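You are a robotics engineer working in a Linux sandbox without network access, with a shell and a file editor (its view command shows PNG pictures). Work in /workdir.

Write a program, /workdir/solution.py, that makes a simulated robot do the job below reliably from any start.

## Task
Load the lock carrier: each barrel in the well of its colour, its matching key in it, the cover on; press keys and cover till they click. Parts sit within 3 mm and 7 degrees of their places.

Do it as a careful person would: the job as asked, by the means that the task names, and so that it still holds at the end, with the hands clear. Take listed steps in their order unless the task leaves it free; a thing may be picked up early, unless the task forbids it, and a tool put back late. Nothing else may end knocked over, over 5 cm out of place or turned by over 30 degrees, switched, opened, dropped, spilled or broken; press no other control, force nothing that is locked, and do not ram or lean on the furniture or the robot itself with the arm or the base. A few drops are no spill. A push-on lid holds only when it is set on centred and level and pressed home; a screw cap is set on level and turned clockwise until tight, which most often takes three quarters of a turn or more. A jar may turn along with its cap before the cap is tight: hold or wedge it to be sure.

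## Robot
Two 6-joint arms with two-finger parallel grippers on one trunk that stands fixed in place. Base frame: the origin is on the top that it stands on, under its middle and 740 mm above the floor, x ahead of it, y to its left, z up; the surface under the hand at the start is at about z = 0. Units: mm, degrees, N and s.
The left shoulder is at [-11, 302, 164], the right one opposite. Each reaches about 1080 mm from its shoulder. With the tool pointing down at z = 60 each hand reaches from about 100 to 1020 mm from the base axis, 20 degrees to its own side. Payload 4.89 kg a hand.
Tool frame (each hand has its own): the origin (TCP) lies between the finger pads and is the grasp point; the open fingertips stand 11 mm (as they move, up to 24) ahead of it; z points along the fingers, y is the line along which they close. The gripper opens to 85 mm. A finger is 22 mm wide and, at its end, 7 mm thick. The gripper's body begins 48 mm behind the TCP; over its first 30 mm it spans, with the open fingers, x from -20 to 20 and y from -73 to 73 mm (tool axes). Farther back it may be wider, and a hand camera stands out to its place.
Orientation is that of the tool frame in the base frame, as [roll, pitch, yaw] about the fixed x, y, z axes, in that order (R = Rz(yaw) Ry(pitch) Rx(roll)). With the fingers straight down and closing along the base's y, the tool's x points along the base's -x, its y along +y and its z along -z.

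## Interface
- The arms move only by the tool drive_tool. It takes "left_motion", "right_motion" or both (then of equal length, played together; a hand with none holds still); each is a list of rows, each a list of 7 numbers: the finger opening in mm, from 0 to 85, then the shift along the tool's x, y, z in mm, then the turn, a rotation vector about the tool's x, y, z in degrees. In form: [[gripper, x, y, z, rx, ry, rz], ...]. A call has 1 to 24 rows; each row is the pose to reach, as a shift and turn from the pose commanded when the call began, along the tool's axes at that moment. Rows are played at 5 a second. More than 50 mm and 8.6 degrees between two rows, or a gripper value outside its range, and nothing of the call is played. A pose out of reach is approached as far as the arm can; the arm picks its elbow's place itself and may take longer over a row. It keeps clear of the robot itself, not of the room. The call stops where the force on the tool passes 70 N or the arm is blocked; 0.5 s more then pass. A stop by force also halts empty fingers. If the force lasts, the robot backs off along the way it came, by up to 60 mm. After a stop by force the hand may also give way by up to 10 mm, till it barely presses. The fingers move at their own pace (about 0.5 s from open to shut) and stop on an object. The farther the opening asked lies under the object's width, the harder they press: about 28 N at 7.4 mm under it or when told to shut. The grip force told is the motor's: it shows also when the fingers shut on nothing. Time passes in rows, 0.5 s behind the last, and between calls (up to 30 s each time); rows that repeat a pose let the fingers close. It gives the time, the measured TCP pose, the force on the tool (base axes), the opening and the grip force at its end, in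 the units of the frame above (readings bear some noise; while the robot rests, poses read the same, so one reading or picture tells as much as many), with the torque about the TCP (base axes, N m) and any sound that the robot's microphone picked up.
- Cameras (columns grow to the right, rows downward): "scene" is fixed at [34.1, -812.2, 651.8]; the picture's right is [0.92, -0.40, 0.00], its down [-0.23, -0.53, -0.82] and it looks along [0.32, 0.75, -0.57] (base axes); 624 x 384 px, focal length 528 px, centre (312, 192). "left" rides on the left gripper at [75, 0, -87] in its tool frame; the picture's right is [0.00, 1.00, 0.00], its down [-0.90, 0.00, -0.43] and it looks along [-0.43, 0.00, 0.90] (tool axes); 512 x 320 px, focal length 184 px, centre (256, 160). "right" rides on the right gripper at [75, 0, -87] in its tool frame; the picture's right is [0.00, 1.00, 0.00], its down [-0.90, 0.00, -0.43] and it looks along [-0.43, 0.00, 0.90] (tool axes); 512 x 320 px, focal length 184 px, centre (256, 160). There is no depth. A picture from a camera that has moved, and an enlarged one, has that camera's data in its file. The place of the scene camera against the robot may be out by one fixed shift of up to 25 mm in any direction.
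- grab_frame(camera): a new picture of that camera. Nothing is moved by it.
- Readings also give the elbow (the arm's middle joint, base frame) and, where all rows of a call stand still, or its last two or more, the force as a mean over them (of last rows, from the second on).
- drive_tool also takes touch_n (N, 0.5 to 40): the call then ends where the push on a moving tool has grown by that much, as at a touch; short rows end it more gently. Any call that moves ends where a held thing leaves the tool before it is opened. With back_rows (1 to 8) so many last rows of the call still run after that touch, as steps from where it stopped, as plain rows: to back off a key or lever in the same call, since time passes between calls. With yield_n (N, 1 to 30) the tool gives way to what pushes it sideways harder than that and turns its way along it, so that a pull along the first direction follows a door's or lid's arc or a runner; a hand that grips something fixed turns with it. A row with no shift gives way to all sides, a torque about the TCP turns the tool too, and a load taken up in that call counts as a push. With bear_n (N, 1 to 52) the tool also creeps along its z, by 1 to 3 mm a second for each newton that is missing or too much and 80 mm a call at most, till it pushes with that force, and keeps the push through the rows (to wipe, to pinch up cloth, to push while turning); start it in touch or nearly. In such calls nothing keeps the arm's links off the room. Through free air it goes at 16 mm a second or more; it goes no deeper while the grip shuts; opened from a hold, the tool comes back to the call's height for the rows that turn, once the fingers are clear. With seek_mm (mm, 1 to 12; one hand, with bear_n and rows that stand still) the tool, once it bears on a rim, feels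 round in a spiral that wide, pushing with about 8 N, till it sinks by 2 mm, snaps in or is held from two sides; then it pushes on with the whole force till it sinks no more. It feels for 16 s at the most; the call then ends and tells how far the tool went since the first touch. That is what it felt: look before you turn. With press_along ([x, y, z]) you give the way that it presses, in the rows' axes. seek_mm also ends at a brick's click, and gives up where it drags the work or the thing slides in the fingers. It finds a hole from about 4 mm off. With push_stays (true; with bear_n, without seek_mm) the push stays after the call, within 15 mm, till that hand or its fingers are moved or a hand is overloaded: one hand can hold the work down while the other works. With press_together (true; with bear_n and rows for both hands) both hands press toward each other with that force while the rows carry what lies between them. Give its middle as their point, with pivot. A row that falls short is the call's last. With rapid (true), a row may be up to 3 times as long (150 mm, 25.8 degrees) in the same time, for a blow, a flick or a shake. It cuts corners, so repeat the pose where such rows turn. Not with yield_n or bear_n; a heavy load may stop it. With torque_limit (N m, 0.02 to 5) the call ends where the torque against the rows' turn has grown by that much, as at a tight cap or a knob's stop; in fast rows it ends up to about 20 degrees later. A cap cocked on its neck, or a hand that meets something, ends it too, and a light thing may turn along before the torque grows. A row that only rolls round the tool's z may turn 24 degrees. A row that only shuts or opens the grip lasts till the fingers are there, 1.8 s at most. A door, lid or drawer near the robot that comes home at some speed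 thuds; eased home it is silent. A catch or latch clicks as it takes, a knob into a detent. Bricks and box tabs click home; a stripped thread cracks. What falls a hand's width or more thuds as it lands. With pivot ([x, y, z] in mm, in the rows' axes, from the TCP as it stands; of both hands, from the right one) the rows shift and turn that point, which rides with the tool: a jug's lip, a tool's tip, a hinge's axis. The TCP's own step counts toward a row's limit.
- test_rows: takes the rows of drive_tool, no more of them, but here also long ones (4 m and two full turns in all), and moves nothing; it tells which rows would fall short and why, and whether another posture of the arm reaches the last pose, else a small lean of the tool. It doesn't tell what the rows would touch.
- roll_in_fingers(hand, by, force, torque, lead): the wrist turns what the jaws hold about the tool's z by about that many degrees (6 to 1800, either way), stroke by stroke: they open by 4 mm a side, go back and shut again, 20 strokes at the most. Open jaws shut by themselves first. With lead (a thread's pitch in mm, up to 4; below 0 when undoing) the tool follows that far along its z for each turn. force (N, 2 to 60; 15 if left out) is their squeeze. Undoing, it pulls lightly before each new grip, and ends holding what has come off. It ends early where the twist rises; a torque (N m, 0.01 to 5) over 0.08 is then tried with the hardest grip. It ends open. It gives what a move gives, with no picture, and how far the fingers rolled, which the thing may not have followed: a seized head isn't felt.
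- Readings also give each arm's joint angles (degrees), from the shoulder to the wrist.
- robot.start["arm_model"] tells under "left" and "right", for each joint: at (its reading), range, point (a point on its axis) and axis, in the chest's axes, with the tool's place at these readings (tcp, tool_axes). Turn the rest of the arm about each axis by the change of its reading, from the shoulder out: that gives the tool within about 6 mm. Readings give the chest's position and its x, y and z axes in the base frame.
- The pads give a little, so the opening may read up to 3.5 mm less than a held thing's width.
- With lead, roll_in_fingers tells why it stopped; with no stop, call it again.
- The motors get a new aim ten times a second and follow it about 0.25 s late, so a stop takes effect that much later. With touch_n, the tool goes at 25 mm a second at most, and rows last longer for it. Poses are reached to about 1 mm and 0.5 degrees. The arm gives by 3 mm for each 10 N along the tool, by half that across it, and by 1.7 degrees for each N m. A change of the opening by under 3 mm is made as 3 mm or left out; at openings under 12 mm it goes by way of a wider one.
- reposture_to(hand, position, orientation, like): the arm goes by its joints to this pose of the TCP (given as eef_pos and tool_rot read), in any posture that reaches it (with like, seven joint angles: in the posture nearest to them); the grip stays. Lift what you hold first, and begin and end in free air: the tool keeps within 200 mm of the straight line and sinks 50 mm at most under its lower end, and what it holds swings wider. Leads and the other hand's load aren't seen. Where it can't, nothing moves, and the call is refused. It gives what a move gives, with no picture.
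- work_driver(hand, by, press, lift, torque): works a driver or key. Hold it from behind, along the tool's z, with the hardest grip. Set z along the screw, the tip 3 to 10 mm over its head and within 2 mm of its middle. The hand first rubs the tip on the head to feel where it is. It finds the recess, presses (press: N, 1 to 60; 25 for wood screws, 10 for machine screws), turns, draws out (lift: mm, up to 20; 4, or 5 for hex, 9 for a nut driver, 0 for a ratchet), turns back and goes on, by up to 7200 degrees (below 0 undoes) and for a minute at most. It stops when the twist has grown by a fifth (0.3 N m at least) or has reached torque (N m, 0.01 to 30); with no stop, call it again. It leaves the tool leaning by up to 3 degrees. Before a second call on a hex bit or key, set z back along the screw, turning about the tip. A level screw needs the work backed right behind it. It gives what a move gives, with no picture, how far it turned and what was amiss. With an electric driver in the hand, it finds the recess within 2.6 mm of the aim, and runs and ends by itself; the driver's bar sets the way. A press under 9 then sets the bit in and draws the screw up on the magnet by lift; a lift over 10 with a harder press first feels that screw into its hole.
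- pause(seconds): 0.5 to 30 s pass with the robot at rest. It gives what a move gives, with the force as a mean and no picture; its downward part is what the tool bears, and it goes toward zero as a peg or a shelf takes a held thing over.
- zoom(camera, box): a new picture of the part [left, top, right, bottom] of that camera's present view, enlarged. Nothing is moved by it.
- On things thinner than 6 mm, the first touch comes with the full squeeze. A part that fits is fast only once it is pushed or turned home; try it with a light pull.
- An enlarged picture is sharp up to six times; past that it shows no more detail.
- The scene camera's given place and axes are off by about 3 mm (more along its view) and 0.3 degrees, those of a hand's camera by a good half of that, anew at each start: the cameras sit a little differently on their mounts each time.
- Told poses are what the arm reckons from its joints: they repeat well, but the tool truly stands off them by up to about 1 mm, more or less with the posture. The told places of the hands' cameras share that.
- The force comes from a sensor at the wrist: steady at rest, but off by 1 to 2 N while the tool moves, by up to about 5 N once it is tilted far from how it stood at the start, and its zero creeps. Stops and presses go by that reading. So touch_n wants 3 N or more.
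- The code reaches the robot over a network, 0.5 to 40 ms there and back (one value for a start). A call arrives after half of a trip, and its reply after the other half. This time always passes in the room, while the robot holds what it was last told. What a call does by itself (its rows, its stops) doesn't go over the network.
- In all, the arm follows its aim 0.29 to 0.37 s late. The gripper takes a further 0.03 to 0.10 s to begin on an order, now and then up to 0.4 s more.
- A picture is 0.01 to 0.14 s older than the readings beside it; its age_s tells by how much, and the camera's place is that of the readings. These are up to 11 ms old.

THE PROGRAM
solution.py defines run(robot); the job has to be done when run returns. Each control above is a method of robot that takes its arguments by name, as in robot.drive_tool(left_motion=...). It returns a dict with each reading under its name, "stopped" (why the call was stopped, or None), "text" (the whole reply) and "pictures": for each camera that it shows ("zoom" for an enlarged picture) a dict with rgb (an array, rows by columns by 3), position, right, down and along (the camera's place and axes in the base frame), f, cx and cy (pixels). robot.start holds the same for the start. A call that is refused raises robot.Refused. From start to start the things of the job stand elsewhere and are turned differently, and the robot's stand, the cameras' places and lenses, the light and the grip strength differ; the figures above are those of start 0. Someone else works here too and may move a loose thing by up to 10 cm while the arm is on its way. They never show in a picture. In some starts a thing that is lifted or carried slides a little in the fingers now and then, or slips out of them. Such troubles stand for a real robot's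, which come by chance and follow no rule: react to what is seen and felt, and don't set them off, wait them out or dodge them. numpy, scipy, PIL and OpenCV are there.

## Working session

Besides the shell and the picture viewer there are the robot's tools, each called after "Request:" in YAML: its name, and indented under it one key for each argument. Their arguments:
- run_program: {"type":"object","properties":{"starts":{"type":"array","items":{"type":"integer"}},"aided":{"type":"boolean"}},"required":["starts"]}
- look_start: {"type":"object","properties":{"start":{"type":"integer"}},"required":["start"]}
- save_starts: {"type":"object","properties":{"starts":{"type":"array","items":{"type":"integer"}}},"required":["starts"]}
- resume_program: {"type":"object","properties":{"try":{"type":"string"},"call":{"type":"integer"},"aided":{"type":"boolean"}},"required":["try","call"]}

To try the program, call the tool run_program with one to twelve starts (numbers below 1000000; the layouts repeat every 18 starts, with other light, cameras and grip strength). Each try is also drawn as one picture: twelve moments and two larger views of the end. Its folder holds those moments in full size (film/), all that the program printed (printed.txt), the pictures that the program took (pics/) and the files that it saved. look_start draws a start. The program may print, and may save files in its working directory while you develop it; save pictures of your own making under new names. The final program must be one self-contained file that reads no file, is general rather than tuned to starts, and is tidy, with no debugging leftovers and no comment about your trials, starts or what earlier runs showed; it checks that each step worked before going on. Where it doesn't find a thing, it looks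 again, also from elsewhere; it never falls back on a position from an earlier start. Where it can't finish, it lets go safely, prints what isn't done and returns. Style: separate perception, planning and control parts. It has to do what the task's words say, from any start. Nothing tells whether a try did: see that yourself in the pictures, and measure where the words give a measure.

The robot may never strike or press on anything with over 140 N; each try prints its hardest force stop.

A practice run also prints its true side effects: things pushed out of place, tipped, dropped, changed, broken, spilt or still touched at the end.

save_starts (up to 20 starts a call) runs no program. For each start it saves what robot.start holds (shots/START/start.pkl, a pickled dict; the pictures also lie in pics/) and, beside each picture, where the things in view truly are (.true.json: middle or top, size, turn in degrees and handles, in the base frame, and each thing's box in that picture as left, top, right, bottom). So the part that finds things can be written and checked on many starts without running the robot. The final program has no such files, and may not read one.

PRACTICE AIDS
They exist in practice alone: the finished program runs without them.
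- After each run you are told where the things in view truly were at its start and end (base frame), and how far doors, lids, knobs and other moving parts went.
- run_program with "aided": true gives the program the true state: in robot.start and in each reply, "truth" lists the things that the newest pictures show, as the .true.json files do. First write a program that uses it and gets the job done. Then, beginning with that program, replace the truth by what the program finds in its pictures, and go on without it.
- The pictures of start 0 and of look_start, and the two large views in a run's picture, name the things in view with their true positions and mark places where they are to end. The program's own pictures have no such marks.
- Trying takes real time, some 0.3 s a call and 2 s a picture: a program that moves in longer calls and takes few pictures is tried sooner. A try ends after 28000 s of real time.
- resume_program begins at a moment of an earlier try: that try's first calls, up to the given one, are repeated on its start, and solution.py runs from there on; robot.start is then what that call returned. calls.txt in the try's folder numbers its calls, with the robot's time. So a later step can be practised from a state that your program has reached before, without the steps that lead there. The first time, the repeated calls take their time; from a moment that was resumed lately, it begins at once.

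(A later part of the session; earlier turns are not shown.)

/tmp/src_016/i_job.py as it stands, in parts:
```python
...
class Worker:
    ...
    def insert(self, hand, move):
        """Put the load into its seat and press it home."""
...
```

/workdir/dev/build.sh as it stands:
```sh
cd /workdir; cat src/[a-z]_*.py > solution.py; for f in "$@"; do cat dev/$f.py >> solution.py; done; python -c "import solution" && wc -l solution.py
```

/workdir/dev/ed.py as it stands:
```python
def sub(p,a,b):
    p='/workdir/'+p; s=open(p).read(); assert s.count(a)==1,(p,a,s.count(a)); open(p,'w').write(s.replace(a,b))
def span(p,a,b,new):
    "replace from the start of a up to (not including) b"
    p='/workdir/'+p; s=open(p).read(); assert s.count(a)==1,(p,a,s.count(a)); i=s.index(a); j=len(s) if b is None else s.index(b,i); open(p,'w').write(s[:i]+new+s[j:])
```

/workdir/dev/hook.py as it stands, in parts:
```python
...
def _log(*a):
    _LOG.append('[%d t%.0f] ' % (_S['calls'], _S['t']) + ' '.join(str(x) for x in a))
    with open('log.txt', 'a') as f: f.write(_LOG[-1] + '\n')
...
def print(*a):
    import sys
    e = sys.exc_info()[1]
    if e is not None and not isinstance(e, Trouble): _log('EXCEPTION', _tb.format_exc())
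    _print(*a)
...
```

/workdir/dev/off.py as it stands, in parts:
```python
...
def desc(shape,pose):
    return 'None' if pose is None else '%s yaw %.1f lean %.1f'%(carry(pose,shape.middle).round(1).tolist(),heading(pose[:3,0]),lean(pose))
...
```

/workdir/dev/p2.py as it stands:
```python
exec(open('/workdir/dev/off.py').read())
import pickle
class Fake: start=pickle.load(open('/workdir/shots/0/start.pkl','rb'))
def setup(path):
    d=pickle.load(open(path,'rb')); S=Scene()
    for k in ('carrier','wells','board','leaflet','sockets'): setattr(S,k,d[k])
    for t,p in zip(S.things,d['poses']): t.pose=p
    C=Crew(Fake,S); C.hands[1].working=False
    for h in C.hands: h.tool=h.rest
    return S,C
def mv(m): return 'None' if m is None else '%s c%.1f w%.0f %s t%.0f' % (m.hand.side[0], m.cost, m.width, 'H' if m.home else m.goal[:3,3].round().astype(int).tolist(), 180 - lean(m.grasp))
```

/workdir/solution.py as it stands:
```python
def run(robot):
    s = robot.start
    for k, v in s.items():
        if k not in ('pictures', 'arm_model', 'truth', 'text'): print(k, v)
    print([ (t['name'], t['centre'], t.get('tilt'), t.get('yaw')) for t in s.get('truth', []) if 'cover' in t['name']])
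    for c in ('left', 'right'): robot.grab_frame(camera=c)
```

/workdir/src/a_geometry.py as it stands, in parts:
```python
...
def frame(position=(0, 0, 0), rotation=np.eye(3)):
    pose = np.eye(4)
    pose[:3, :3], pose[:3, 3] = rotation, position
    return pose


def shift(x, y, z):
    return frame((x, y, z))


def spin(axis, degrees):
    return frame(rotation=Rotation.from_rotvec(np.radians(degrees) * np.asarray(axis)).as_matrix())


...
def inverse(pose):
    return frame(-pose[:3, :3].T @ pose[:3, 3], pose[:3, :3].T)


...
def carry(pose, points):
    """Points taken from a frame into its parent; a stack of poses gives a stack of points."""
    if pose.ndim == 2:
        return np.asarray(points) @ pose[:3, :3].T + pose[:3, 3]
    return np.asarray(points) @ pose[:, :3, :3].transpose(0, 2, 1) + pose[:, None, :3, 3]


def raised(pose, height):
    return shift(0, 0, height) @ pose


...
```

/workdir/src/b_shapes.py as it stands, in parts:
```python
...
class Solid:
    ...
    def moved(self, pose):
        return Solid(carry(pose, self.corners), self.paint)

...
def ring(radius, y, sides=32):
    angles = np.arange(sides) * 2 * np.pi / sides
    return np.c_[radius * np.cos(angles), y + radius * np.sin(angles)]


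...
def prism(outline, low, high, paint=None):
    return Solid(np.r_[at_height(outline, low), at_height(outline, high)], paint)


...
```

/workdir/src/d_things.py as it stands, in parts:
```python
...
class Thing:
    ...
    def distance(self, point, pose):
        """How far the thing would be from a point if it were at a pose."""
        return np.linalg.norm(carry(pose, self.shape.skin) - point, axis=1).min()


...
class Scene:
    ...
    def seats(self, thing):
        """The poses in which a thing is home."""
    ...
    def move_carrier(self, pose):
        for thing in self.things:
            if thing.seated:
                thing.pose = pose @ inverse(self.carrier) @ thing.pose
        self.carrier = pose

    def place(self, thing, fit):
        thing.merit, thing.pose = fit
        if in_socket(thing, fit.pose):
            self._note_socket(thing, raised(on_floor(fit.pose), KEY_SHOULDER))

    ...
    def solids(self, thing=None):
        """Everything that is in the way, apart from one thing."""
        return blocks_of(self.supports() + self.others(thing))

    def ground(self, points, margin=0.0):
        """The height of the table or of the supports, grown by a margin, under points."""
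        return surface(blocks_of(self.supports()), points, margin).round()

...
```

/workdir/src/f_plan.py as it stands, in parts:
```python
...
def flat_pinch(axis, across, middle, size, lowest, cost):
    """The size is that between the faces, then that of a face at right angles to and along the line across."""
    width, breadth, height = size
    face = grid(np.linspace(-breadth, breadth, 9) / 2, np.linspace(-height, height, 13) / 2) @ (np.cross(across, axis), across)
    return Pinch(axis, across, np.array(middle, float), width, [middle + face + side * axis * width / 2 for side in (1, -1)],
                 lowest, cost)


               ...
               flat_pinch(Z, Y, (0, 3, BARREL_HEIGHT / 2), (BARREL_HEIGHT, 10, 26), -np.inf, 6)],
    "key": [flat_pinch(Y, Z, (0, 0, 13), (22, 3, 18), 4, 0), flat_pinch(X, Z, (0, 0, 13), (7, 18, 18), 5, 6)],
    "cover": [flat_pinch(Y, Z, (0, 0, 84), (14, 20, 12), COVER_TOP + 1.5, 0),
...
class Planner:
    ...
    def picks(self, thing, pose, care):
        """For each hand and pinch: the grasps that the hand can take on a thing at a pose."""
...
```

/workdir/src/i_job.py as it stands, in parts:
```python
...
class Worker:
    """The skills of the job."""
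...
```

```bash
cd /workdir; cat > /tmp/a.py <<'E'
exec(open('/workdir/dev/p2.py').read())
S,C=setup('runs/019_start116/scene.pkl'); P=C.planner; k=8
print([desc(o.shape,o.pose) for o in S.things[6:12]])
for t in S.things[:k]: S.place(t,Fit(1,t.pose)); t.pose=S.seats(t)[0]; t.seated=True
t=S.things[k]; print(desc(t.shape,t.pose)); print([desc(KEY,p) for p in S.sockets.values()]); print([desc(o.shape,o.pose) for o in S.things[9:]])
E
python /tmp/a.py; grep -E "place blue key" runs/019_start116/log.txt
```

```text
['[332.4, -167.3, 32.0] yaw 99.6 lean 0.1', '[277.5, -176.8, 51.5] yaw -81.4 lean 161.9', '[229.0, -228.5, 32.0] yaw -81.2 lean 0.0', '[339.4, -210.8, 32.0] yaw 99.4 lean 0.0', '[221.9, -185.1, 32.0] yaw -81.2 lean 0.0', '[284.3, -219.6, 32.0] yaw 99.1 lean 0.0']
[229.0, -228.5, 32.0] yaw -81.2 lean 0.0
['[332.4, -167.3, 32.0] yaw 99.6 lean 0.0', '[229.0, -228.5, 32.0] yaw -81.2 lean 0.0', '[339.4, -210.8, 32.0] yaw 99.4 lean 0.0', '[221.9, -185.1, 32.0] yaw -81.2 lean 0.0', '[284.3, -219.6, 32.0] yaw 99.1 lean 0.0', '[276.4, -172.9, 32.0] yaw 89.8 lean 0.0']
['[339.4, -210.8, 32.0] yaw 99.4 lean 0.0', '[221.9, -185.1, 32.0] yaw -81.2 lean 0.0', '[284.3, -219.6, 32.0] yaw 99.1 lean 0.0', '[384.8, 321.0, 37.0] yaw -177.8 lean 90.0']
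[25 t32]   place blue key 0.27 [260.6, -188.9, 13.4] yaw 99 lean 103 seat -
[50 t111]   place blue key 0.27 [276.4, -172.9, 32.0] yaw 90 lean 0 seat -
[52 t111]   place blue key 0.29 [277.5, -176.8, 51.5] yaw -81 lean 162 seat -
[310 t633]   place blue key 0.46 [277.1, -175.4, 32.0] yaw -80 lean 0 seat -
[314 t640]   place blue key 0.47 [277.6, -176.1, 32.0] yaw -81 lean 0 seat -
[336 t670]   place blue key 0.84 [216.3, -29.8, 61.3] yaw 26 lean 0 seat [1.0, 0.7, 2.3, -0.1, 0.3, -0.1]
```

```bash
cd /workdir; cat > dev/p16.py <<'E'
# dropped things: is there any grasp where they may come to lie?
exec(open('/workdir/dev/p2.py').read())
rng=np.random.default_rng(int(sys.argv[1])); N=int(sys.argv[2]); files=sorted(glob.glob('runs/024*/scene.pkl')+glob.glob('runs/019*/scene.pkl')); bad=[]; n=0
while n<N:
    f=files[rng.integers(len(files))]; S,C=setup(f); P=C.planner; k=int(rng.choice([0,1,2,3,4,5,0,1,2,3,4,5,6,7,8,9,10,11,12]))
    if any(t.pose is None for t in S.things): continue
    for t in S.things[:k]: t.pose=S.seats(t)[0]; t.seated=True
    t=S.things[k]; share=rng.choice([0,0,rng.uniform(),1]); origin=(1-share)*t.pose[:3,3]+share*S.seats(t)[0,:3,3]
    rest=t.kind.rests[rng.choice(6,p=[.05,.38,.38,.07,.05,.07]) if k<6 else rng.integers(len(t.kind.rests))]
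    yaw=rng.uniform(0,360); a=rng.uniform(0,2*np.pi); far=rng.exponential(70 if k<6 else 35); solids=S.solids(t)+[box((-45,45),(-45,45),(0,200))]+[prism(ring(75,y)+(60,0),0,100) for y in (-420,420)]
    pose=None
    for d in np.arange(0,far+1,1.0):
        p=frame((origin[0]+d*np.cos(a),origin[1]+d*np.sin(a),0))@spin(Z,yaw)@rest
        pts=carry(p,t.shape.skin); mid=carry(p,t.shape.middle); h=S.ground(mid[None])[0]; p=raised(p,h); pts=carry(p,t.shape.skin)
        clear=min(s.distance(pts+(0,0,0.3)).min() for s in solids)>0
        if pose is not None and (h>pose_h or not clear and h==pose_h): break
        if clear: pose,pose_h=p,h
    if pose is None: continue
    n+=1; t.pose=pose
    ok=any(len(g.tools) for care in (ROOMY,) for _,_,g in P.picks(t,pose,care)) or any(len(g.tools) for _,_,g in P.picks(t,pose,CRAMPED))
    if not ok:
        pts=carry(pose,t.shape.skin); named=[('carrier',CARRIER,S.carrier),('board',BOARD,S.board),('leaflet',LEAFLET,S.leaflet)]+[('socket',KEY_SOCKET,p) for p in S.sockets.values()]+[(o.name+('*' if o.seated else ''),o.shape,o.pose) for o in S.things if o is not t]
        near=sorted((round(min(b.moved(p).distance(pts).min() for b in sh.blocks)),nm) for nm,sh,p in named if p is not None)[:3]
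        print(f[5:-10],t.name,desc(t.shape,pose),'up',pose[2,:3].round(1),near,flush=True); bad.append((f,k,pose))
print(len(bad),'of',n); pickle.dump(bad,open('/tmp/bad%s.pkl'%sys.argv[1],'wb'))
E
export OMP_NUM_THREADS=1; (timeout 560 python dev/p16.py 1 500 > /tmp/o1 2>&1 & timeout 560 python dev/p16.py 2 500 > /tmp/o2 2>&1; wait); cat /tmp/o1 /tmp/o2 | cut -c1-200
```

```text
019_start115 green key [282.9, -351.5, 33.5] yaw 48.3 lean 90.0 up [-1.  0.  0.] [(0, 'socket'), (0, 'socket'), (7, 'purple key')]
019_start114 green key [323.1, -161.2, 19.5] yaw 34.0 lean 90.0 up [-1.  0.  0.] [(0, 'carrier'), (9, 'red barrel*'), (10, 'blue barrel*')]
019_start117 green key [256.1, -311.7, 33.5] yaw -87.8 lean 90.0 up [-1.  0.  0.] [(0, 'socket'), (0, 'socket'), (1, 'white key')]
024_start135 green key [232.6, -274.4, 33.5] yaw 104.3 lean 90.0 up [-1.  0.  0.] [(0, 'socket'), (0, 'socket'), (3, 'purple key')]
019_start114 yellow key [305.3, -350.1, 33.5] yaw 145.4 lean 90.0 up [-1.  0.  0.] [(0, 'socket'), (0, 'socket'), (2, 'socket')]
019_start115 green key [299.4, -304.6, 33.5] yaw 169.7 lean 90.0 up [-1.  0.  0.] [(0, 'socket'), (0, 'socket'), (1, 'purple key')]
019_start116 white key [397.1, 69.2, 3.5] yaw 141.8 lean 90.0 up [-1.  0.  0.] [(3, 'leaflet'), (9, 'carrier'), (35, 'white barrel*')]
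019_start114 green key [313.9, -187.6, 3.5] yaw 57.4 lean 90.0 up [-1.  0.  0.] [(1, 'carrier'), (29, 'blue barrel*'), (29, 'green barrel*')]
019_start105 green key [266.8, -298.0, 33.5] yaw 178.4 lean 90.0 up [-1.  0.  0.] [(0, 'socket'), (2, 'socket'), (8, 'white key')]
019_start117 blue key [210.3, -158.5, 19.5] yaw -174.6 lean 90.0 up [-1.  0.  0.] [(0, 'carrier'), (10, 'blue barrel*'), (12, 'green barrel*')]
024_start134 white key [334.7, -60.2, 3.5] yaw -169.4 lean 90.0 up [-1.  0.  0.] [(7, 'carrier'), (36, 'green barrel*'), (36, 'purple barrel*')]
019_start103 green key [298.8, -122.6, 19.5] yaw -10.7 lean 90.0 up [-1.  0.  0.] [(0, 'carrier'), (14, 'green barrel*'), (14, 'yellow barrel*')]
024_start137 purple barrel [136.5, 356.1, 7.1] yaw 109.2 lean 90.0 up [1.  0.2 0. ] [(16, 'cover'), (46, 'board'), (245, 'white barrel')]
019_start111 green key [246.3, -350.0, 33.5] yaw 104.4 lean 90.0 up [-1.  0.  0.] [(0, 'purple key'), (0, 'socket'), (0, 'socket')]
019_start102 yellow key [171.0, -194.9, 19.5] yaw -172.0 lean 90.0 up [-1.  0.  0.] [(0, 'carrier'), (10, 'white barrel*'), (12, 'purple barrel*')]
024_start133 green key [288.3, -339.7, 33.5] yaw -166.9 lean 90.0 up [-1.  0.  0.] [(0, 'socket'), (0, 'socket'), (5, 'purple key')]
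024_start134 purple key [166.9, -124.1, 3.5] yaw -20.5 lean 90.0 up [-1.  0.  0.] [(3, 'carrier'), (17, 'socket'), (33, 'red barrel*')]
024_start129 red key [315.4, -354.0, 33.5] yaw 89.5 lean 90.0 up [-1.  0.  0.] [(0, 'socket'), (0, 'socket'), (0, 'socket')]
024_start129 green key [240.1, -255.7, 3.5] yaw -164.4 lean 90.0 up [-1.  0.  0.] [(8, 'carrier'), (23, 'socket'), (23, 'socket')]
019_start104 yellow key [294.9, -377.7, 33.5] yaw -131.6 lean 90.0 up [-1.  0.  0.] [(0, 'socket'), (0, 'socket'), (2, 'socket')]
024_start140 white key [243.0, -217.5, 19.5] yaw 31.2 lean 90.0 up [-1.  0.  0.] [(0, 'carrier'), (16, 'white barrel*'), (19, 'purple barrel*')]
019_start105 white barrel [72.2, 11.1, 7.1] yaw -126.3 lean 90.0 up [-1.   0.2  0. ] [(42, 'carrier'), (70, 'purple barrel*'), (74, 'yellow barrel*')]
019_start110 white barrel [173.6, -113.2, 54.5] yaw 21.2 lean 180.0 up [ 0.  0. -1.] [(0, 'carrier'), (0, 'purple barrel*'), (32, 'yellow barrel*')]
019_start105 green key [144.3, -237.2, 3.5] yaw -83.0 lean 90.0 up [-1.  0.  0.] [(11, 'socket'), (12, 'socket'), (39, 'purple key')]
024_start129 white key [288.9, -178.1, 19.5] yaw 84.8 lean 90.0 up [-1.  0.  0.] [(0, 'carrier'), (16, 'purple barrel*'), (16, 'white barrel*')]
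024_start134 blue key [239.5, -138.5, 3.5] yaw 27.2 lean 90.0 up [-1.  0.  0.] [(1, 'socket'), (1, 'socket'), (23, 'socket')]
024_start133 red key [400.9, -301.6, 33.5] yaw -153.3 lean 90.0 up [-1.  0.  0.] [(0, 'socket'), (0, 'socket'), (0, 'yellow key')]
024_start129 green key [219.4, -345.3, 33.5] yaw 149.1 lean 90.0 up [-1.  0.  0.] [(0, 'purple key'), (0, 'socket'), (0, 'socket')]
024_start129 blue key [266.0, -254.6, 3.5] yaw -128.6 lean 90.0 up [-1.  0.  0.] [(4, 'carrier'), (9, 'socket'), (9, 'socket')]
019_start114 blue key [351.6, -273.7, 3.5] yaw 8.6 lean 90.0 up [-1.  0.  0.] [(3, 'socket'), (7, 'socket'), (47, 'socket')]
024_start135 purple key [252.4, -308.0, 33.5] yaw 6.9 lean 90.0 up [-1.  0.  0.] [(0, 'socket'), (0, 'socket'), (0, 'socket')]
024_start140 red barrel [369.2, 3.5, 7.1] yaw -47.0 lean 90.0 up [-1.   0.2  0. ] [(0, 'yellow barrel'), (7, 'carrier'), (14, 'board')]
32 of 500
024_start129 blue key [279.3, -331.8, 33.5] yaw -134.5 lean 90.0 up [-1.  0.  0.] [(0, 'socket'), (0, 'socket'), (0, 'socket')]
019_start116 red key [364.8, -129.9, 12.5] yaw 147.3 lean 90.0 up [-1.  0.  0.] [(0, 'socket'), (25, 'socket'), (25, 'socket')]
024_start137 white key [370.9, -101.4, 19.5] yaw 0.6 lean 90.0 up [-1.  0.  0.] [(0, 'carrier'), (11, 'purple barrel*'), (11, 'white barrel*')]
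024_start142 yellow barrel [156.4, 185.4, 7.1] yaw 129.7 lean 90.0 up [1.  0.2 0. ] [(3, 'purple barrel'), (7, 'cover'), (12, 'board')]
019_start111 red key [349.2, -328.2, 33.5] yaw -155.8 lean 90.0 up [-1.  0.  0.] [(0, 'socket'), (0, 'socket'), (1, 'yellow key')]
024_start133 white key [334.9, -384.7, 12.5] yaw 19.5 lean 90.0 up [-1.  0.  0.] [(0, 'socket'), (0, 'socket'), (23, 'socket')]
019_start114 blue key [322.9, -179.6, 3.5] yaw -145.6 lean 90.0 up [-1.  0.  0.] [(5, 'carrier'), (34, 'blue barrel*'), (34, 'red barrel*')]
019_start115 yellow key [473.9, -330.1, 3.5] yaw 121.8 lean 90.0 up [-1.  0.  0.] [(3, 'leaflet'), (10, 'socket'), (26, 'socket')]
019_start117 green key [229.3, -260.9, 33.5] yaw 77.4 lean 90.0 up [-1.  0.  0.] [(0, 'purple key'), (0, 'socket'), (2, 'socket')]
019_start101 red key [241.1, -128.0, 19.5] yaw 151.9 lean 90.0 up [-1.  0.  0.] [(0, 'carrier'), (17, 'blue barrel*'), (17, 'green barrel*')]
019_start105 blue key [291.7, -28.7, 3.5] yaw 56.4 lean 90.0 up [-1.  0.  0.] [(1, 'carrier'), (30, 'blue barrel*'), (30, 'red barrel*')]
019_start116 white barrel [498.5, 160.1, 7.1] yaw -58.7 lean 90.0 up [-1.   0.2  0. ] [(11, 'leaflet'), (86, 'board'), (94, 'cover')]
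019_start102 red barrel [282.0, 181.6, 29.5] yaw -55.7 lean 180.0 up [ 0.  0. -1.] [(0, 'board'), (0, 'cover'), (74, 'blue barrel')]
019_start109 green key [183.9, -297.0, 33.5] yaw 44.9 lean 90.0 up [-1.  0.  0.] [(0, 'socket'), (0, 'socket'), (0, 'socket')]
019_start109 red key [57.2, -102.2, 37.5] yaw -111.0 lean 90.0 up [-1.  0.  0.] [(0, 'carrier'), (3, 'red barrel*'), (38, 'blue barrel*')]
024_start142 green key [143.6, -356.6, 3.5] yaw 135.9 lean 90.0 up [-1.  0.  0.] [(33, 'socket'), (37, 'socket'), (61, 'purple key')]
019_start114 red key [317.1, -346.2, 33.5] yaw -79.2 lean 90.0 up [-1.  0.  0.] [(0, 'socket'), (0, 'socket'), (0, 'socket')]
024_start140 green barrel [63.1, 14.6, 20.5] yaw -99.3 lean 180.0 up [ 0.  0. -1.] [(70, 'purple barrel'), (115, 'board'), (186, 'carrier')]
024_start137 green key [249.8, -147.0, 3.5] yaw 154.0 lean 90.0 up [-1.  0.  0.] [(0, 'carrier'), (29, 'green barrel*'), (29, 'yellow barrel*')]
024_start129 yellow barrel [134.8, 171.6, 7.1] yaw 37.0 lean 90.0 up [1.  0.2 0. ] [(0, 'cover'), (11, 'board'), (140, 'purple barrel')]
024_start135 red key [242.6, -172.8, 3.5] yaw 179.8 lean 90.0 up [-1.  0.  0.] [(0, 'carrier'), (20, 'socket'), (29, 'blue barrel*')]
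024_start134 white barrel [765.1, -131.0, 7.1] yaw -124.6 lean 90.0 up [-1.   0.2  0. ] [(239, 'leaflet'), (260, 'carrier'), (311, 'purple barrel*')]
019_start109 blue key [81.9, -297.7, 3.5] yaw 170.1 lean 90.0 up [-1.  0.  0.] [(32, 'socket'), (32, 'socket'), (60, 'purple key')]
024_start133 white key [358.6, -388.4, 3.5] yaw 28.8 lean 90.0 up [-1.  0.  0.] [(3, 'socket'), (4, 'socket'), (5, 'socket')]
019_start109 blue key [230.2, -189.1, 3.5] yaw -138.6 lean 90.0 up [-1.  0.  0.] [(0, 'socket'), (2, 'socket'), (12, 'carrier')]
019_start114 red key [333.9, -352.6, 33.5] yaw 31.8 lean 90.0 up [-1.  0.  0.] [(0, 'socket'), (0, 'socket'), (0, 'yellow key')]
019_start104 yellow key [274.0, -218.2, 3.5] yaw -168.4 lean 90.0 up [-1.  0.  0.] [(0, 'carrier'), (29, 'purple barrel*'), (29, 'white barrel*')]
019_start111 yellow key [395.2, -317.5, 3.5] yaw 111.5 lean 90.0 up [-1.  0.  0.] [(0, 'socket'), (1, 'socket'), (56, 'socket')]
28 of 500
```

```bash
cd /workdir; cat > /tmp/e.py <<'E'
import sys; sys.path.insert(0,'/workdir/dev')
from ed import sub, span
sub('src/f_plan.py','''flat_pinch(X, Z, (0, 0, 13), (7, 18, 18), 5, 6)],''','''flat_pinch(X, Z, (0, 0, 13), (7, 18, 18), 5, 6),
            flat_pinch(Z, X, (0, 0, (KEY_HEAD - KEY_BLADE) / 2), (KEY_HEAD + KEY_BLADE, 4, 2.5), -np.inf, 6)],''')
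sub('dev/p16.py','k=int(rng.choice([0,1,2,3,4,5,0,1,2,3,4,5,6,7,8,9,10,11,12]))','k=int(rng.choice(eval(sys.argv[3])))')
E
python /tmp/e.py; export OMP_NUM_THREADS=1; (timeout 560 python dev/p16.py 1 300 "range(6,12)" > /tmp/o1 2>&1 & timeout 560 python dev/p16.py 2 200 "[12]" > /tmp/o2 2>&1; wait); cat /tmp/o1 /tmp/o2 | cut -c1-200; grep -h -A12 "held thing left" runs/019*/log.txt runs/024*/log.txt | grep -E "place" | awk '{print $4,$5,$7,$8,$9,$12,$13}' | head -60
```

```text
019_start101 red key [259.4, -171.2, 3.5] yaw 102.8 lean 90.0 up [-1.  0.  0.] [(5, 'carrier'), (33, 'green barrel*'), (33, 'purple barrel*')]
019_start101 red key [314.3, -212.2, 3.5] yaw 28.8 lean 90.0 up [-1.  0.  0.] [(6, 'socket'), (7, 'socket'), (13, 'carrier')]
019_start110 white key [184.3, -194.2, 3.5] yaw -37.9 lean 90.0 up [-1.  0.  0.] [(1, 'carrier'), (29, 'purple barrel*'), (29, 'white barrel*')]
019_start109 blue key [215.8, -185.5, 3.5] yaw 72.1 lean 90.0 up [-1.  0.  0.] [(1, 'carrier'), (7, 'socket'), (11, 'socket')]
024_start133 purple key [265.9, -208.1, 3.5] yaw 116.2 lean 90.0 up [-1.  0.  0.] [(1, 'carrier'), (29, 'green barrel*'), (29, 'yellow barrel*')]
024_start143 blue key [277.4, -338.1, 33.5] yaw -152.2 lean 90.0 up [-1.  0.  0.] [(0, 'green key'), (0, 'socket'), (0, 'socket')]
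019_start109 red key [251.2, -189.2, 3.5] yaw -174.6 lean 90.0 up [-1.  0.  0.] [(0, 'socket'), (3, 'socket'), (18, 'carrier')]
7 of 300
0 of 200
cover 0.50 328.1, 37.0] yaw 90 seat
cover 0.31 347.7, 37.0] yaw 90 seat
cover 0.62 326.7, 37.0] yaw 90 seat
cover 0.59 277.8, 37.0] yaw 90 seat
cover 0.56 282.5, 37.0] yaw 90 seat
cover 0.68 262.1, 37.0] yaw 90 seat
cover 0.47 268.0, 37.0] yaw 90 seat
cover 0.70 239.1, 42.0] yaw 110 seat
cover 0.73 239.9, 42.1] yaw 109 seat
yellow barrel [306.6, 17.1, 16.5] lean 90
yellow barrel [306.8, 18.3, 17.1] lean 89
purple barrel [382.0, -11.2, 20.5] lean 0
purple barrel [381.6, -10.9, 20.5] lean 0
red barrel [420.3, 49.4, 12.0] lean 103
red barrel [420.9, 49.9, 12.0] lean 103
red barrel [380.9, 51.0, 14.0] lean 107
red barrel [381.3, 51.2, 14.0] lean 107
blue barrel [320.0, 138.8, 29.5] lean 0
blue barrel [320.4, 139.4, 29.5] lean 0
blue barrel [320.1, 140.4, 29.5] lean 0
blue barrel [320.1, 141.0, 29.5] lean 0
yellow barrel [119.6, 77.4, 7.0] lean 90
yellow barrel [120.1, 78.2, 7.0] lean 90
yellow barrel [299.8, -1.3, 20.5] lean 0
yellow barrel [300.1, -0.4, 20.5] lean 0
green barrel [464.3, 59.2, 7.1] lean 90
green barrel [463.5, 60.2, 7.0] lean 90
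white barrel [485.0, 123.0, 14.4] lean 91
white barrel [485.3, 122.3, 14.5] lean 91
purple barrel [166.1, 73.2, 7.0] lean 90
purple barrel [165.6, 73.2, 7.0] lean 90
white barrel [223.3, 76.7, 29.5] lean 0
white barrel [223.1, 76.5, 29.5] lean 0
yellow barrel [290.0, 103.5, 16.0] lean 90
yellow barrel [289.9, 103.2, 16.1] lean 90
```

```bash
cd /workdir; cat > dev/hook2.py <<'E'


# ---- development: falsified beliefs ----
_rng = np.random.default_rng()
_done = set()
def _once(tag):
    if tag in _done: return False
    _done.add(tag); _log('FALSIFY', tag); return True
def _jolt(centre, far, turn):
    a = _rng.uniform(0, 2 * np.pi); c = frame(np.r_[centre[:2], 0]); _log('   by', _r((far * np.cos(a), far * np.sin(a)), 0), turn)
    return shift(far * np.cos(a), far * np.sin(a), 0) @ c @ spin(Z, turn) @ inverse(c)
_adv = Job.advance
def _advance(s, thing):
    sc = s.scene
    if thing.pose is not None:
        if thing.name == 'red barrel' and _once('barrel far'): thing.pose = _jolt(thing.pose[:3, 3], 95, 40) @ thing.pose
        if thing.name == 'blue barrel' and _once('barrel near'): thing.pose = _jolt(thing.pose[:3, 3], 35, -30) @ thing.pose
        if thing.name == 'green key' and _once('key block'):
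            m = _jolt(thing.pose[:3, 3], 80, 15); sc.sockets = {c: m @ p for c, p in sc.sockets.items()}
            for t in sc.things:
                if t.kind is KEYS and not t.seated and t.pose is not None: t.pose = m @ t.pose
        if thing.name == 'cover' and _once('cover'): thing.pose = _jolt(thing.pose[:3, 3], 90, 25) @ thing.pose
    return _adv(s, thing)
Job.advance = _advance
_take = Worker.take
def _take2(s, thing, move):
    if thing.name == 'purple barrel' and move.home and _once('last moment'): thing.pose = _jolt(thing.pose[:3, 3], 30, 0) @ thing.pose
    _take(s, thing, move); sc = s.scene
    if thing.name == 'yellow barrel' and move.home and _once('carrier far'): sc.move_carrier(_jolt(sc.carrier[:3, 3], 80, 20) @ sc.carrier)
    if thing.name == 'yellow key' and move.home and _once('carrier near'): sc.move_carrier(_jolt(sc.carrier[:3, 3], 25, 6) @ sc.carrier)
    if thing.name == 'cover' and move.home and _once('carrier cover'): sc.move_carrier(_jolt(sc.carrier[:3, 3], 60, -12) @ sc.carrier)
Worker.take = _take2
_ph = Worker.press_home
def _ph2(hand, thing, forces, clicks):
    if thing.name in ('blue key', 'cover') and forces and _once('no press ' + thing.name): forces = ()
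    _ph(hand, thing, forces, clicks)
Worker.press_home = staticmethod(_ph2)
E
sh dev/build.sh hook hook2
```

```text
2356 solution.py
```

Request:
run_program:
  starts: [144,146,148,155]
  aided: true

```text
start 144: the program ran to its end; ended at 752 s after 482 calls; force stops 0; side effects: none; picture: runs/026_start144/film.png
truly, at the start (base frame, mm): lock carrier middle [277.0, -73.0, 17.0], turned 134.0 degrees; red lock barrel middle [220.0, 118.0, 30.0], turned 54.0 degrees; blue lock barrel middle [216.0, 170.0, 30.0], turned 55.0 degrees; green lock barrel middle [350.0, 87.0, 30.0], turned -159.0 degrees; yellow lock barrel middle [255.0, 223.0, 30.0], turned -153.0 degrees; purple lock barrel middle [272.0, 154.0, 30.0], turned -153.0 degrees; white lock barrel middle [435.0, 149.0, 30.0], turned 45.0 degrees; red door key middle [308.0, -250.0, 32.0], turned -77.0 degrees; blue door key middle [253.0, -263.0, 32.0], turned -77.0 degrees; green door key middle [209.0, -318.0, 32.0], turned -77.0 degrees; yellow door key middle [318.0, -293.0, 32.0], turned -77.0 degrees; purple door key middle [199.0, -275.0, 32.0], turned -77.0 degrees; white door key middle [263.0, -306.0, 32.0], turned -77.0 degrees; clear carrier cover middle [422.0, 253.0, 37.0], turned 15.0 degrees; heavy stapler lever middle [811.0, 150.0, 370.0], turned to -0.0 degrees (shut 0.0, open 72.0); lock carrier leaflet middle [606.0, -113.0, 133.0], turned -89.0 degrees
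truly, at the end (base frame, mm): lock carrier middle [277.0, -72.0, 17.0], turned 134.0 degrees; red lock barrel middle [339.0, -137.0, 37.0], turned 136.0 degrees; blue lock barrel middle [315.0, -111.0, 37.0], turned 134.0 degrees; green lock barrel middle [290.0, -85.0, 37.0], turned 134.0 degrees; yellow lock barrel middle [264.0, -60.0, 37.0], turned 133.0 degrees; purple lock barrel middle [239.0, -34.0, 37.0], turned 133.0 degrees; white lock barrel middle [213.0, -8.0, 37.0], turned 134.0 degrees; red door key middle [334.0, -142.0, 59.0], turned -46.0 degrees; blue door key middle [309.0, -116.0, 59.0], turned -45.0 degrees; green door key middle [284.0, -91.0, 59.0], turned -45.0 degrees; yellow door key middle [258.0, -65.0, 59.0], turned -45.0 degrees; purple door key middle [233.0, -39.0, 59.0], turned -46.0 degrees; white door key middle [208.0, -14.0, 59.0], turned -45.0 degrees; clear carrier cover middle [277.0, -72.0, 63.0], turned 135.0 degrees
truly, parts that move: heavy stapler lever turns from 0 (shut) to 72 (open) degrees: -0 at the start, -0 to -0 on the way, -0 at the end; seal press lever turns from 0 (shut) to 72 (open) degrees: -0 at the start, -0 to -0 on the way, -0 at the end
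purple barrel: the fingers did not get hold of it
The carrier is loaded.
calls 482 cpu 250

start 146: the program ran to its end; ended at 738 s after 492 calls; force stops 0; side effects: none; picture: runs/026_start146/film.png
truly, at the start (base frame, mm): lock carrier middle [243.0, -145.0, 17.0], turned 169.0 degrees; red lock barrel middle [348.0, 160.0, 30.0], turned 39.0 degrees; blue lock barrel middle [227.0, 159.0, 30.0], turned 109.0 degrees; green lock barrel middle [371.0, -8.0, 21.0], turned 177.0 degrees; yellow lock barrel middle [468.0, 163.0, 16.0], turned -83.0 degrees; purple lock barrel middle [221.0, 79.0, 30.0], turned 34.0 degrees; white lock barrel middle [435.0, 23.0, 21.0], turned -22.0 degrees; red door key middle [326.0, -339.0, 32.0], turned -89.0 degrees; blue door key middle [270.0, -340.0, 32.0], turned -89.0 degrees; green door key middle [214.0, -385.0, 32.0], turned -89.0 degrees; yellow door key middle [326.0, -383.0, 32.0], turned -89.0 degrees; purple door key middle [214.0, -341.0, 32.0], turned -89.0 degrees; white door key middle [270.0, -384.0, 32.0], turned -89.0 degrees; clear carrier cover middle [310.0, 227.0, 56.0], turned 5.0 degrees; lock carrier leaflet middle [587.0, -94.0, 133.0], turned -95.0 degrees; staple strip middle [840.0, -21.0, 148.0], turned 90.0 degrees
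truly, at the end (base frame, mm): lock carrier middle [243.0, -145.0, 17.0], turned 169.0 degrees; red lock barrel middle [332.0, -162.0, 37.0], turned 169.0 degrees; blue lock barrel middle [296.0, -155.0, 37.0], turned 169.0 degrees; green lock barrel middle [261.0, -149.0, 37.0], turned 169.0 degrees; yellow lock barrel middle [226.0, -142.0, 37.0], turned 169.0 degrees; purple lock barrel middle [190.0, -135.0, 37.0], turned 169.0 degrees; white lock barrel middle [155.0, -128.0, 37.0], turned 170.0 degrees; red door key middle [330.0, -170.0, 59.0], turned -10.0 degrees; blue door key middle [295.0, -163.0, 59.0], turned -11.0 degrees; green door key middle [259.0, -157.0, 59.0], turned -10.0 degrees; yellow door key middle [224.0, -149.0, 59.0], turned -11.0 degrees; purple door key middle [189.0, -143.0, 59.0], turned -11.0 degrees; white door key middle [153.0, -136.0, 59.0], turned -11.0 degrees; clear carrier cover middle [243.0, -145.0, 63.0], turned -11.0 degrees
red barrel: no hand can take it where it is
blue barrel: no hand can take it where it is
purple barrel: the fingers did not get hold of it
The carrier is loaded.
calls 492 cpu 192

start 148: the program ran to its end; ended at 2628 s after 1632 calls; force stops 0; side effects: none; picture: runs/026_start148/film.png
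truly, at the start (base frame, mm): lock carrier middle [335.0, -123.0, 17.0], turned 40.0 degrees; red lock barrel middle [340.0, 27.0, 21.0], turned -140.0 degrees; blue lock barrel middle [205.0, 167.0, 30.0], turned 146.0 degrees; green lock barrel middle [189.0, 55.0, 30.0], turned -142.0 degrees; yellow lock barrel middle [439.0, 51.0, 7.0], turned -11.0 degrees; purple lock barrel middle [236.0, 37.0, 30.0], turned 174.0 degrees; white lock barrel middle [390.0, 136.0, 30.0], turned -78.0 degrees; red door key middle [383.0, -321.0, 32.0], turned -89.0 degrees; blue door key middle [327.0, -322.0, 32.0], turned -89.0 degrees; green door key middle [271.0, -367.0, 32.0], turned -89.0 degrees; yellow door key middle [383.0, -365.0, 32.0], turned -89.0 degrees; purple door key middle [271.0, -323.0, 32.0], turned -89.0 degrees; white door key middle [327.0, -366.0, 32.0], turned -89.0 degrees; clear carrier cover middle [364.0, 227.0, 37.0], turned -3.0 degrees; lock carrier leaflet middle [600.0, -137.0, 133.0], turned -94.0 degrees; key board middle [327.0, -344.0, 15.0], turned -89.0 degrees
truly, at the end (base frame, mm): lock carrier middle [335.0, -123.0, 17.0], turned 40.0 degrees; red lock barrel middle [266.0, -181.0, 37.0], turned 39.0 degrees; blue lock barrel middle [294.0, -158.0, 37.0], turned 39.0 degrees; green lock barrel middle [322.0, -135.0, 37.0], turned 41.0 degrees; yellow lock barrel middle [349.0, -112.0, 37.0], turned 41.0 degrees; purple lock barrel middle [377.0, -88.0, 37.0], turned 39.0 degrees; white lock barrel middle [405.0, -65.0, 37.0], turned 41.0 degrees; red door key middle [261.0, -175.0, 59.0], turned -140.0 degrees; blue door key middle [289.0, -152.0, 59.0], turned -140.0 degrees; green door key middle [316.0, -129.0, 59.0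], turned -139.0 degrees; yellow door key middle [332.0, 1.0, 4.0], turned 151.0 degrees; purple door key middle [344.0, -106.0, 59.0], turned -140.0 degrees; white door key middle [371.0, -82.0, 59.0], turned -140.0 degrees; clear carrier cover middle [364.0, 227.0, 37.0], turned -3.0 degrees; barrel board middle [280.0, 134.0, 5.0], turned -78.0 degrees; lock carrier leaflet middle [600.0, -137.0, 133.0], turned -94.0 degrees
blue barrel: it is no longer where it was
purple barrel: the fingers did not get hold of it
green key: it is no longer where it was
yellow key: it met something on the way down
yellow key: it is no longer where it was
yellow key: the left arm finds no way
yellow key: the left arm finds no way
yellow key: it met something on the way down
yellow key: it met something on the way down
yellow key: the left arm finds no way
yellow key: it met something on the way down
yellow key: it met something on the way down
yellow key: it met something on the way down
yellow key: it met something on the way down
yellow key: it met something on the way down
yellow key: it met something on the way down
yellow key: it met something on the way down
yellow key: it met something on the way down
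yellow key: it met something on the way down
yellow key: it met something on the way down
yellow key: it met something on the way down
yellow key: it met something on the way down
yellow key: it met something on the way down
yellow key: it met something on the way down
yellow key: it met something on the way down
yellow key: it met something on the way down
yellow key: it met something on the way down
yellow key: it is no longer where it was
yellow key: it met something on the way down
yellow key: it met something on the way down
yellow key: it met something on the way down
yellow key: it met something on the way down
yellow key: it met something on the way down
yellow key: it met something on the way down
yellow key: it met something on the way down
yellow key: it met something on the way down
yellow key: it met something on the way down
yellow key: it met something on the way down
Giving up: a key could not be put in its place
Not done: yellow key, cover
Pressed home, but no click was heard: purple key, white key
calls 1632 cpu 483

start 155: the program ran to its end; ended at 2062 s after 1205 calls; force stops 0; side effects: none; picture: runs/026_start155/film.png
truly, at the start (base frame, mm): lock carrier middle [272.0, -95.0, 17.0], turned -29.0 degrees; red lock barrel middle [198.0, 158.0, 30.0], turned -159.0 degrees; blue lock barrel middle [282.0, 37.0, 21.0], turned -118.0 degrees; green lock barrel middle [154.0, 172.0, 30.0], turned -81.0 degrees; yellow lock barrel middle [363.0, 42.0, 21.0], turned -85.0 degrees; purple lock barrel middle [185.0, 109.0, 30.0], turned -98.0 degrees; white lock barrel middle [369.0, 206.0, 30.0], turned -38.0 degrees; green door key middle [219.0, -327.0, 32.0], turned -79.0 degrees; clear carrier cover middle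 [168.0, 276.0, 37.0], turned -176.0 degrees; heavy stapler lever middle [761.0, 150.0, 370.0], turned to -0.0 degrees (shut 0.0, open 72.0); staple strip middle [780.0, 150.0, 240.0], turned 90.0 degrees; comb binder lever middle [769.0, -580.0, 382.0], turned to -0.0 degrees (shut 0.0, open 72.0); lock carrier leaflet middle [557.0, -92.0, 133.0], turned -87.0 degrees; staple strip middle [790.0, 49.0, 148.0], turned 90.0 degrees; staple strip middle [790.0, 29.0, 148.0], turned 90.0 degrees; comb binder closing lever middle [870.0, -391.0, 259.0], turned to -0.0 degrees (shut 0.0, open 60.0)
truly, at the end (base frame, mm): lock carrier middle [272.0, -94.0, 17.0], turned -29.0 degrees; red lock barrel middle [194.0, -50.0, 37.0], turned -29.0 degrees; blue lock barrel middle [224.0, -67.0, 37.0], turned -30.0 degrees; green lock barrel middle [256.0, -86.0, 37.0], turned -30.0 degrees; yellow lock barrel middle [287.0, -103.0, 37.0], turned -29.0 degrees; purple lock barrel middle [319.0, -121.0, 37.0], turned -29.0 degrees; white lock barrel middle [350.0, -138.0, 37.0], turned -29.0 degrees; blue door key middle [228.0, -60.0, 60.0], turned -29.0 degrees; green door key middle [260.0, -79.0, 59.0], turned -29.0 degrees; yellow door key middle [391.0, -31.0, 4.0], turned -30.0 degrees; purple door key middle [291.0, -96.0, 59.0], turned -29.0 degrees; white door key middle [322.0, -114.0, 59.0], turned -29.0 degrees; clear carrier cover middle [168.0, 276.0, 37.0], turned -176.0 degrees
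truly, parts that move: heavy stapler lever turns from 0 (shut) to 72 (open) degrees: -0 at the start, -0 to -0 on the way, -0 at the end; comb binder lever turns from 0 (shut) to 72 (open) degrees: -0 at the start, -0 to -0 on the way, -0 at the end; comb binder closing lever turns from 0 (shut) to 60 (open) degrees: -0 at the start, -0 to -0 on the way, -0 at the end
red barrel: no hand can take it where it is
green barrel: the fingers did not get hold of it
purple barrel: the fingers did not get hold of it
yellow key: it met something on the way down
yellow key: the fingers did not get hold of it
yellow key: the fingers did not get hold of it
yellow key: it does not keep still
yellow key: it does not keep still
yellow key: it does not keep still
yellow key: it does not keep still
yellow key: it is no longer where it was
yellow key: it met something on the way down
yellow key: it met something on the way down
yellow key: the fingers did not get hold of it
yellow key: the fingers did not get hold of it
yellow key: the fingers did not get hold of it
yellow key: it is no longer where it was
yellow key: the fingers did not get hold of it
yellow key: the fingers did not get hold of it
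yellow key: the fingers did not get hold of it
yellow key: no hand can take it where it is
yellow key: it met something on the way down
yellow key: it met something on the way down
yellow key: it met something on the way down
yellow key: it met something on the way down
yellow key: it met something on the way down
yellow key: it is no longer where it was
yellow key: it met something on the way down
yellow key: no hand can take it where it is
Giving up: a key could not be put in its place
Not done: yellow key, cover
Pressed home, but no click was heard: purple key, white key
calls 1205 cpu 778
```

```bash
cd /workdir && wc -l src/*.py && ls runs | tail -12 && cat dev/hook2.py
```

```text
   117 src/a_geometry.py
   245 src/b_shapes.py
   364 src/c_vision.py
   334 src/d_things.py
   195 src/e_arm.py
   279 src/f_plan.py
   175 src/g_hand.py
   198 src/h_lookout.py
   300 src/i_job.py
  2207 total
024_start133
024_start134
024_start135
024_start137
024_start140
024_start142
024_start143
025_start142
026_start144
026_start146
026_start148
026_start155


# ---- development: falsified beliefs ----
_rng = np.random.default_rng()
_done = set()
def _once(tag):
    if tag in _done: return False
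    _done.add(tag); _log('FALSIFY', tag); return True
def _jolt(centre, far, turn):
    a = _rng.uniform(0, 2 * np.pi); c = frame(np.r_[centre[:2], 0]); _log('   by', _r((far * np.cos(a), far * np.sin(a)), 0), turn)
    return shift(far * np.cos(a), far * np.sin(a), 0) @ c @ spin(Z, turn) @ inverse(c)
_adv = Job.advance
def _advance(s, thing):
    sc = s.scene
    if thing.pose is not None:
        if thing.name == 'red barrel' and _once('barrel far'): thing.pose = _jolt(thing.pose[:3, 3], 95, 40) @ thing.pose
        if thing.name == 'blue barrel' and _once('barrel near'): thing.pose = _jolt(thing.pose[:3, 3], 35, -30) @ thing.pose
        if thing.name == 'green key' and _once('key block'):
            m = _jolt(thing.pose[:3, 3], 80, 15); sc.sockets = {c: m @ p for c, p in sc.sockets.items()}
            for t in sc.things:
                if t.kind is KEYS and not t.seated and t.pose is not None: t.pose = m @ t.pose
        if thing.name == 'cover' and _once('cover'): thing.pose = _jolt(thing.pose[:3, 3], 90, 25) @ thing.pose
    return _adv(s, thing)
Job.advance = _advance
_take = Worker.take
def _take2(s, thing, move):
    if thing.name == 'purple barrel' and move.home and _once('last moment'): thing.pose = _jolt(thing.pose[:3, 3], 30, 0) @ thing.pose
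    _take(s, thing, move); sc = s.scene
    if thing.name == 'yellow barrel' and move.home and _once('carrier far'): sc.move_carrier(_jolt(sc.carrier[:3, 3], 80, 20) @ sc.carrier)
    if thing.name == 'yellow key' and move.home and _once('carrier near'): sc.move_carrier(_jolt(sc.carrier[:3, 3], 25, 6) @ sc.carrier)
    if thing.name == 'cover' and move.home and _once('carrier cover'): sc.move_carrier(_jolt(sc.carrier[:3, 3], 60, -12) @ sc.carrier)
Worker.take = _take2
_ph = Worker.press_home
def _ph2(hand, thing, forces, clicks):
    if thing.name in ('blue key', 'cover') and forces and _once('no press ' + thing.name): forces = ()
    _ph(hand, thing, forces, clicks)
Worker.press_home = staticmethod(_ph2)
```

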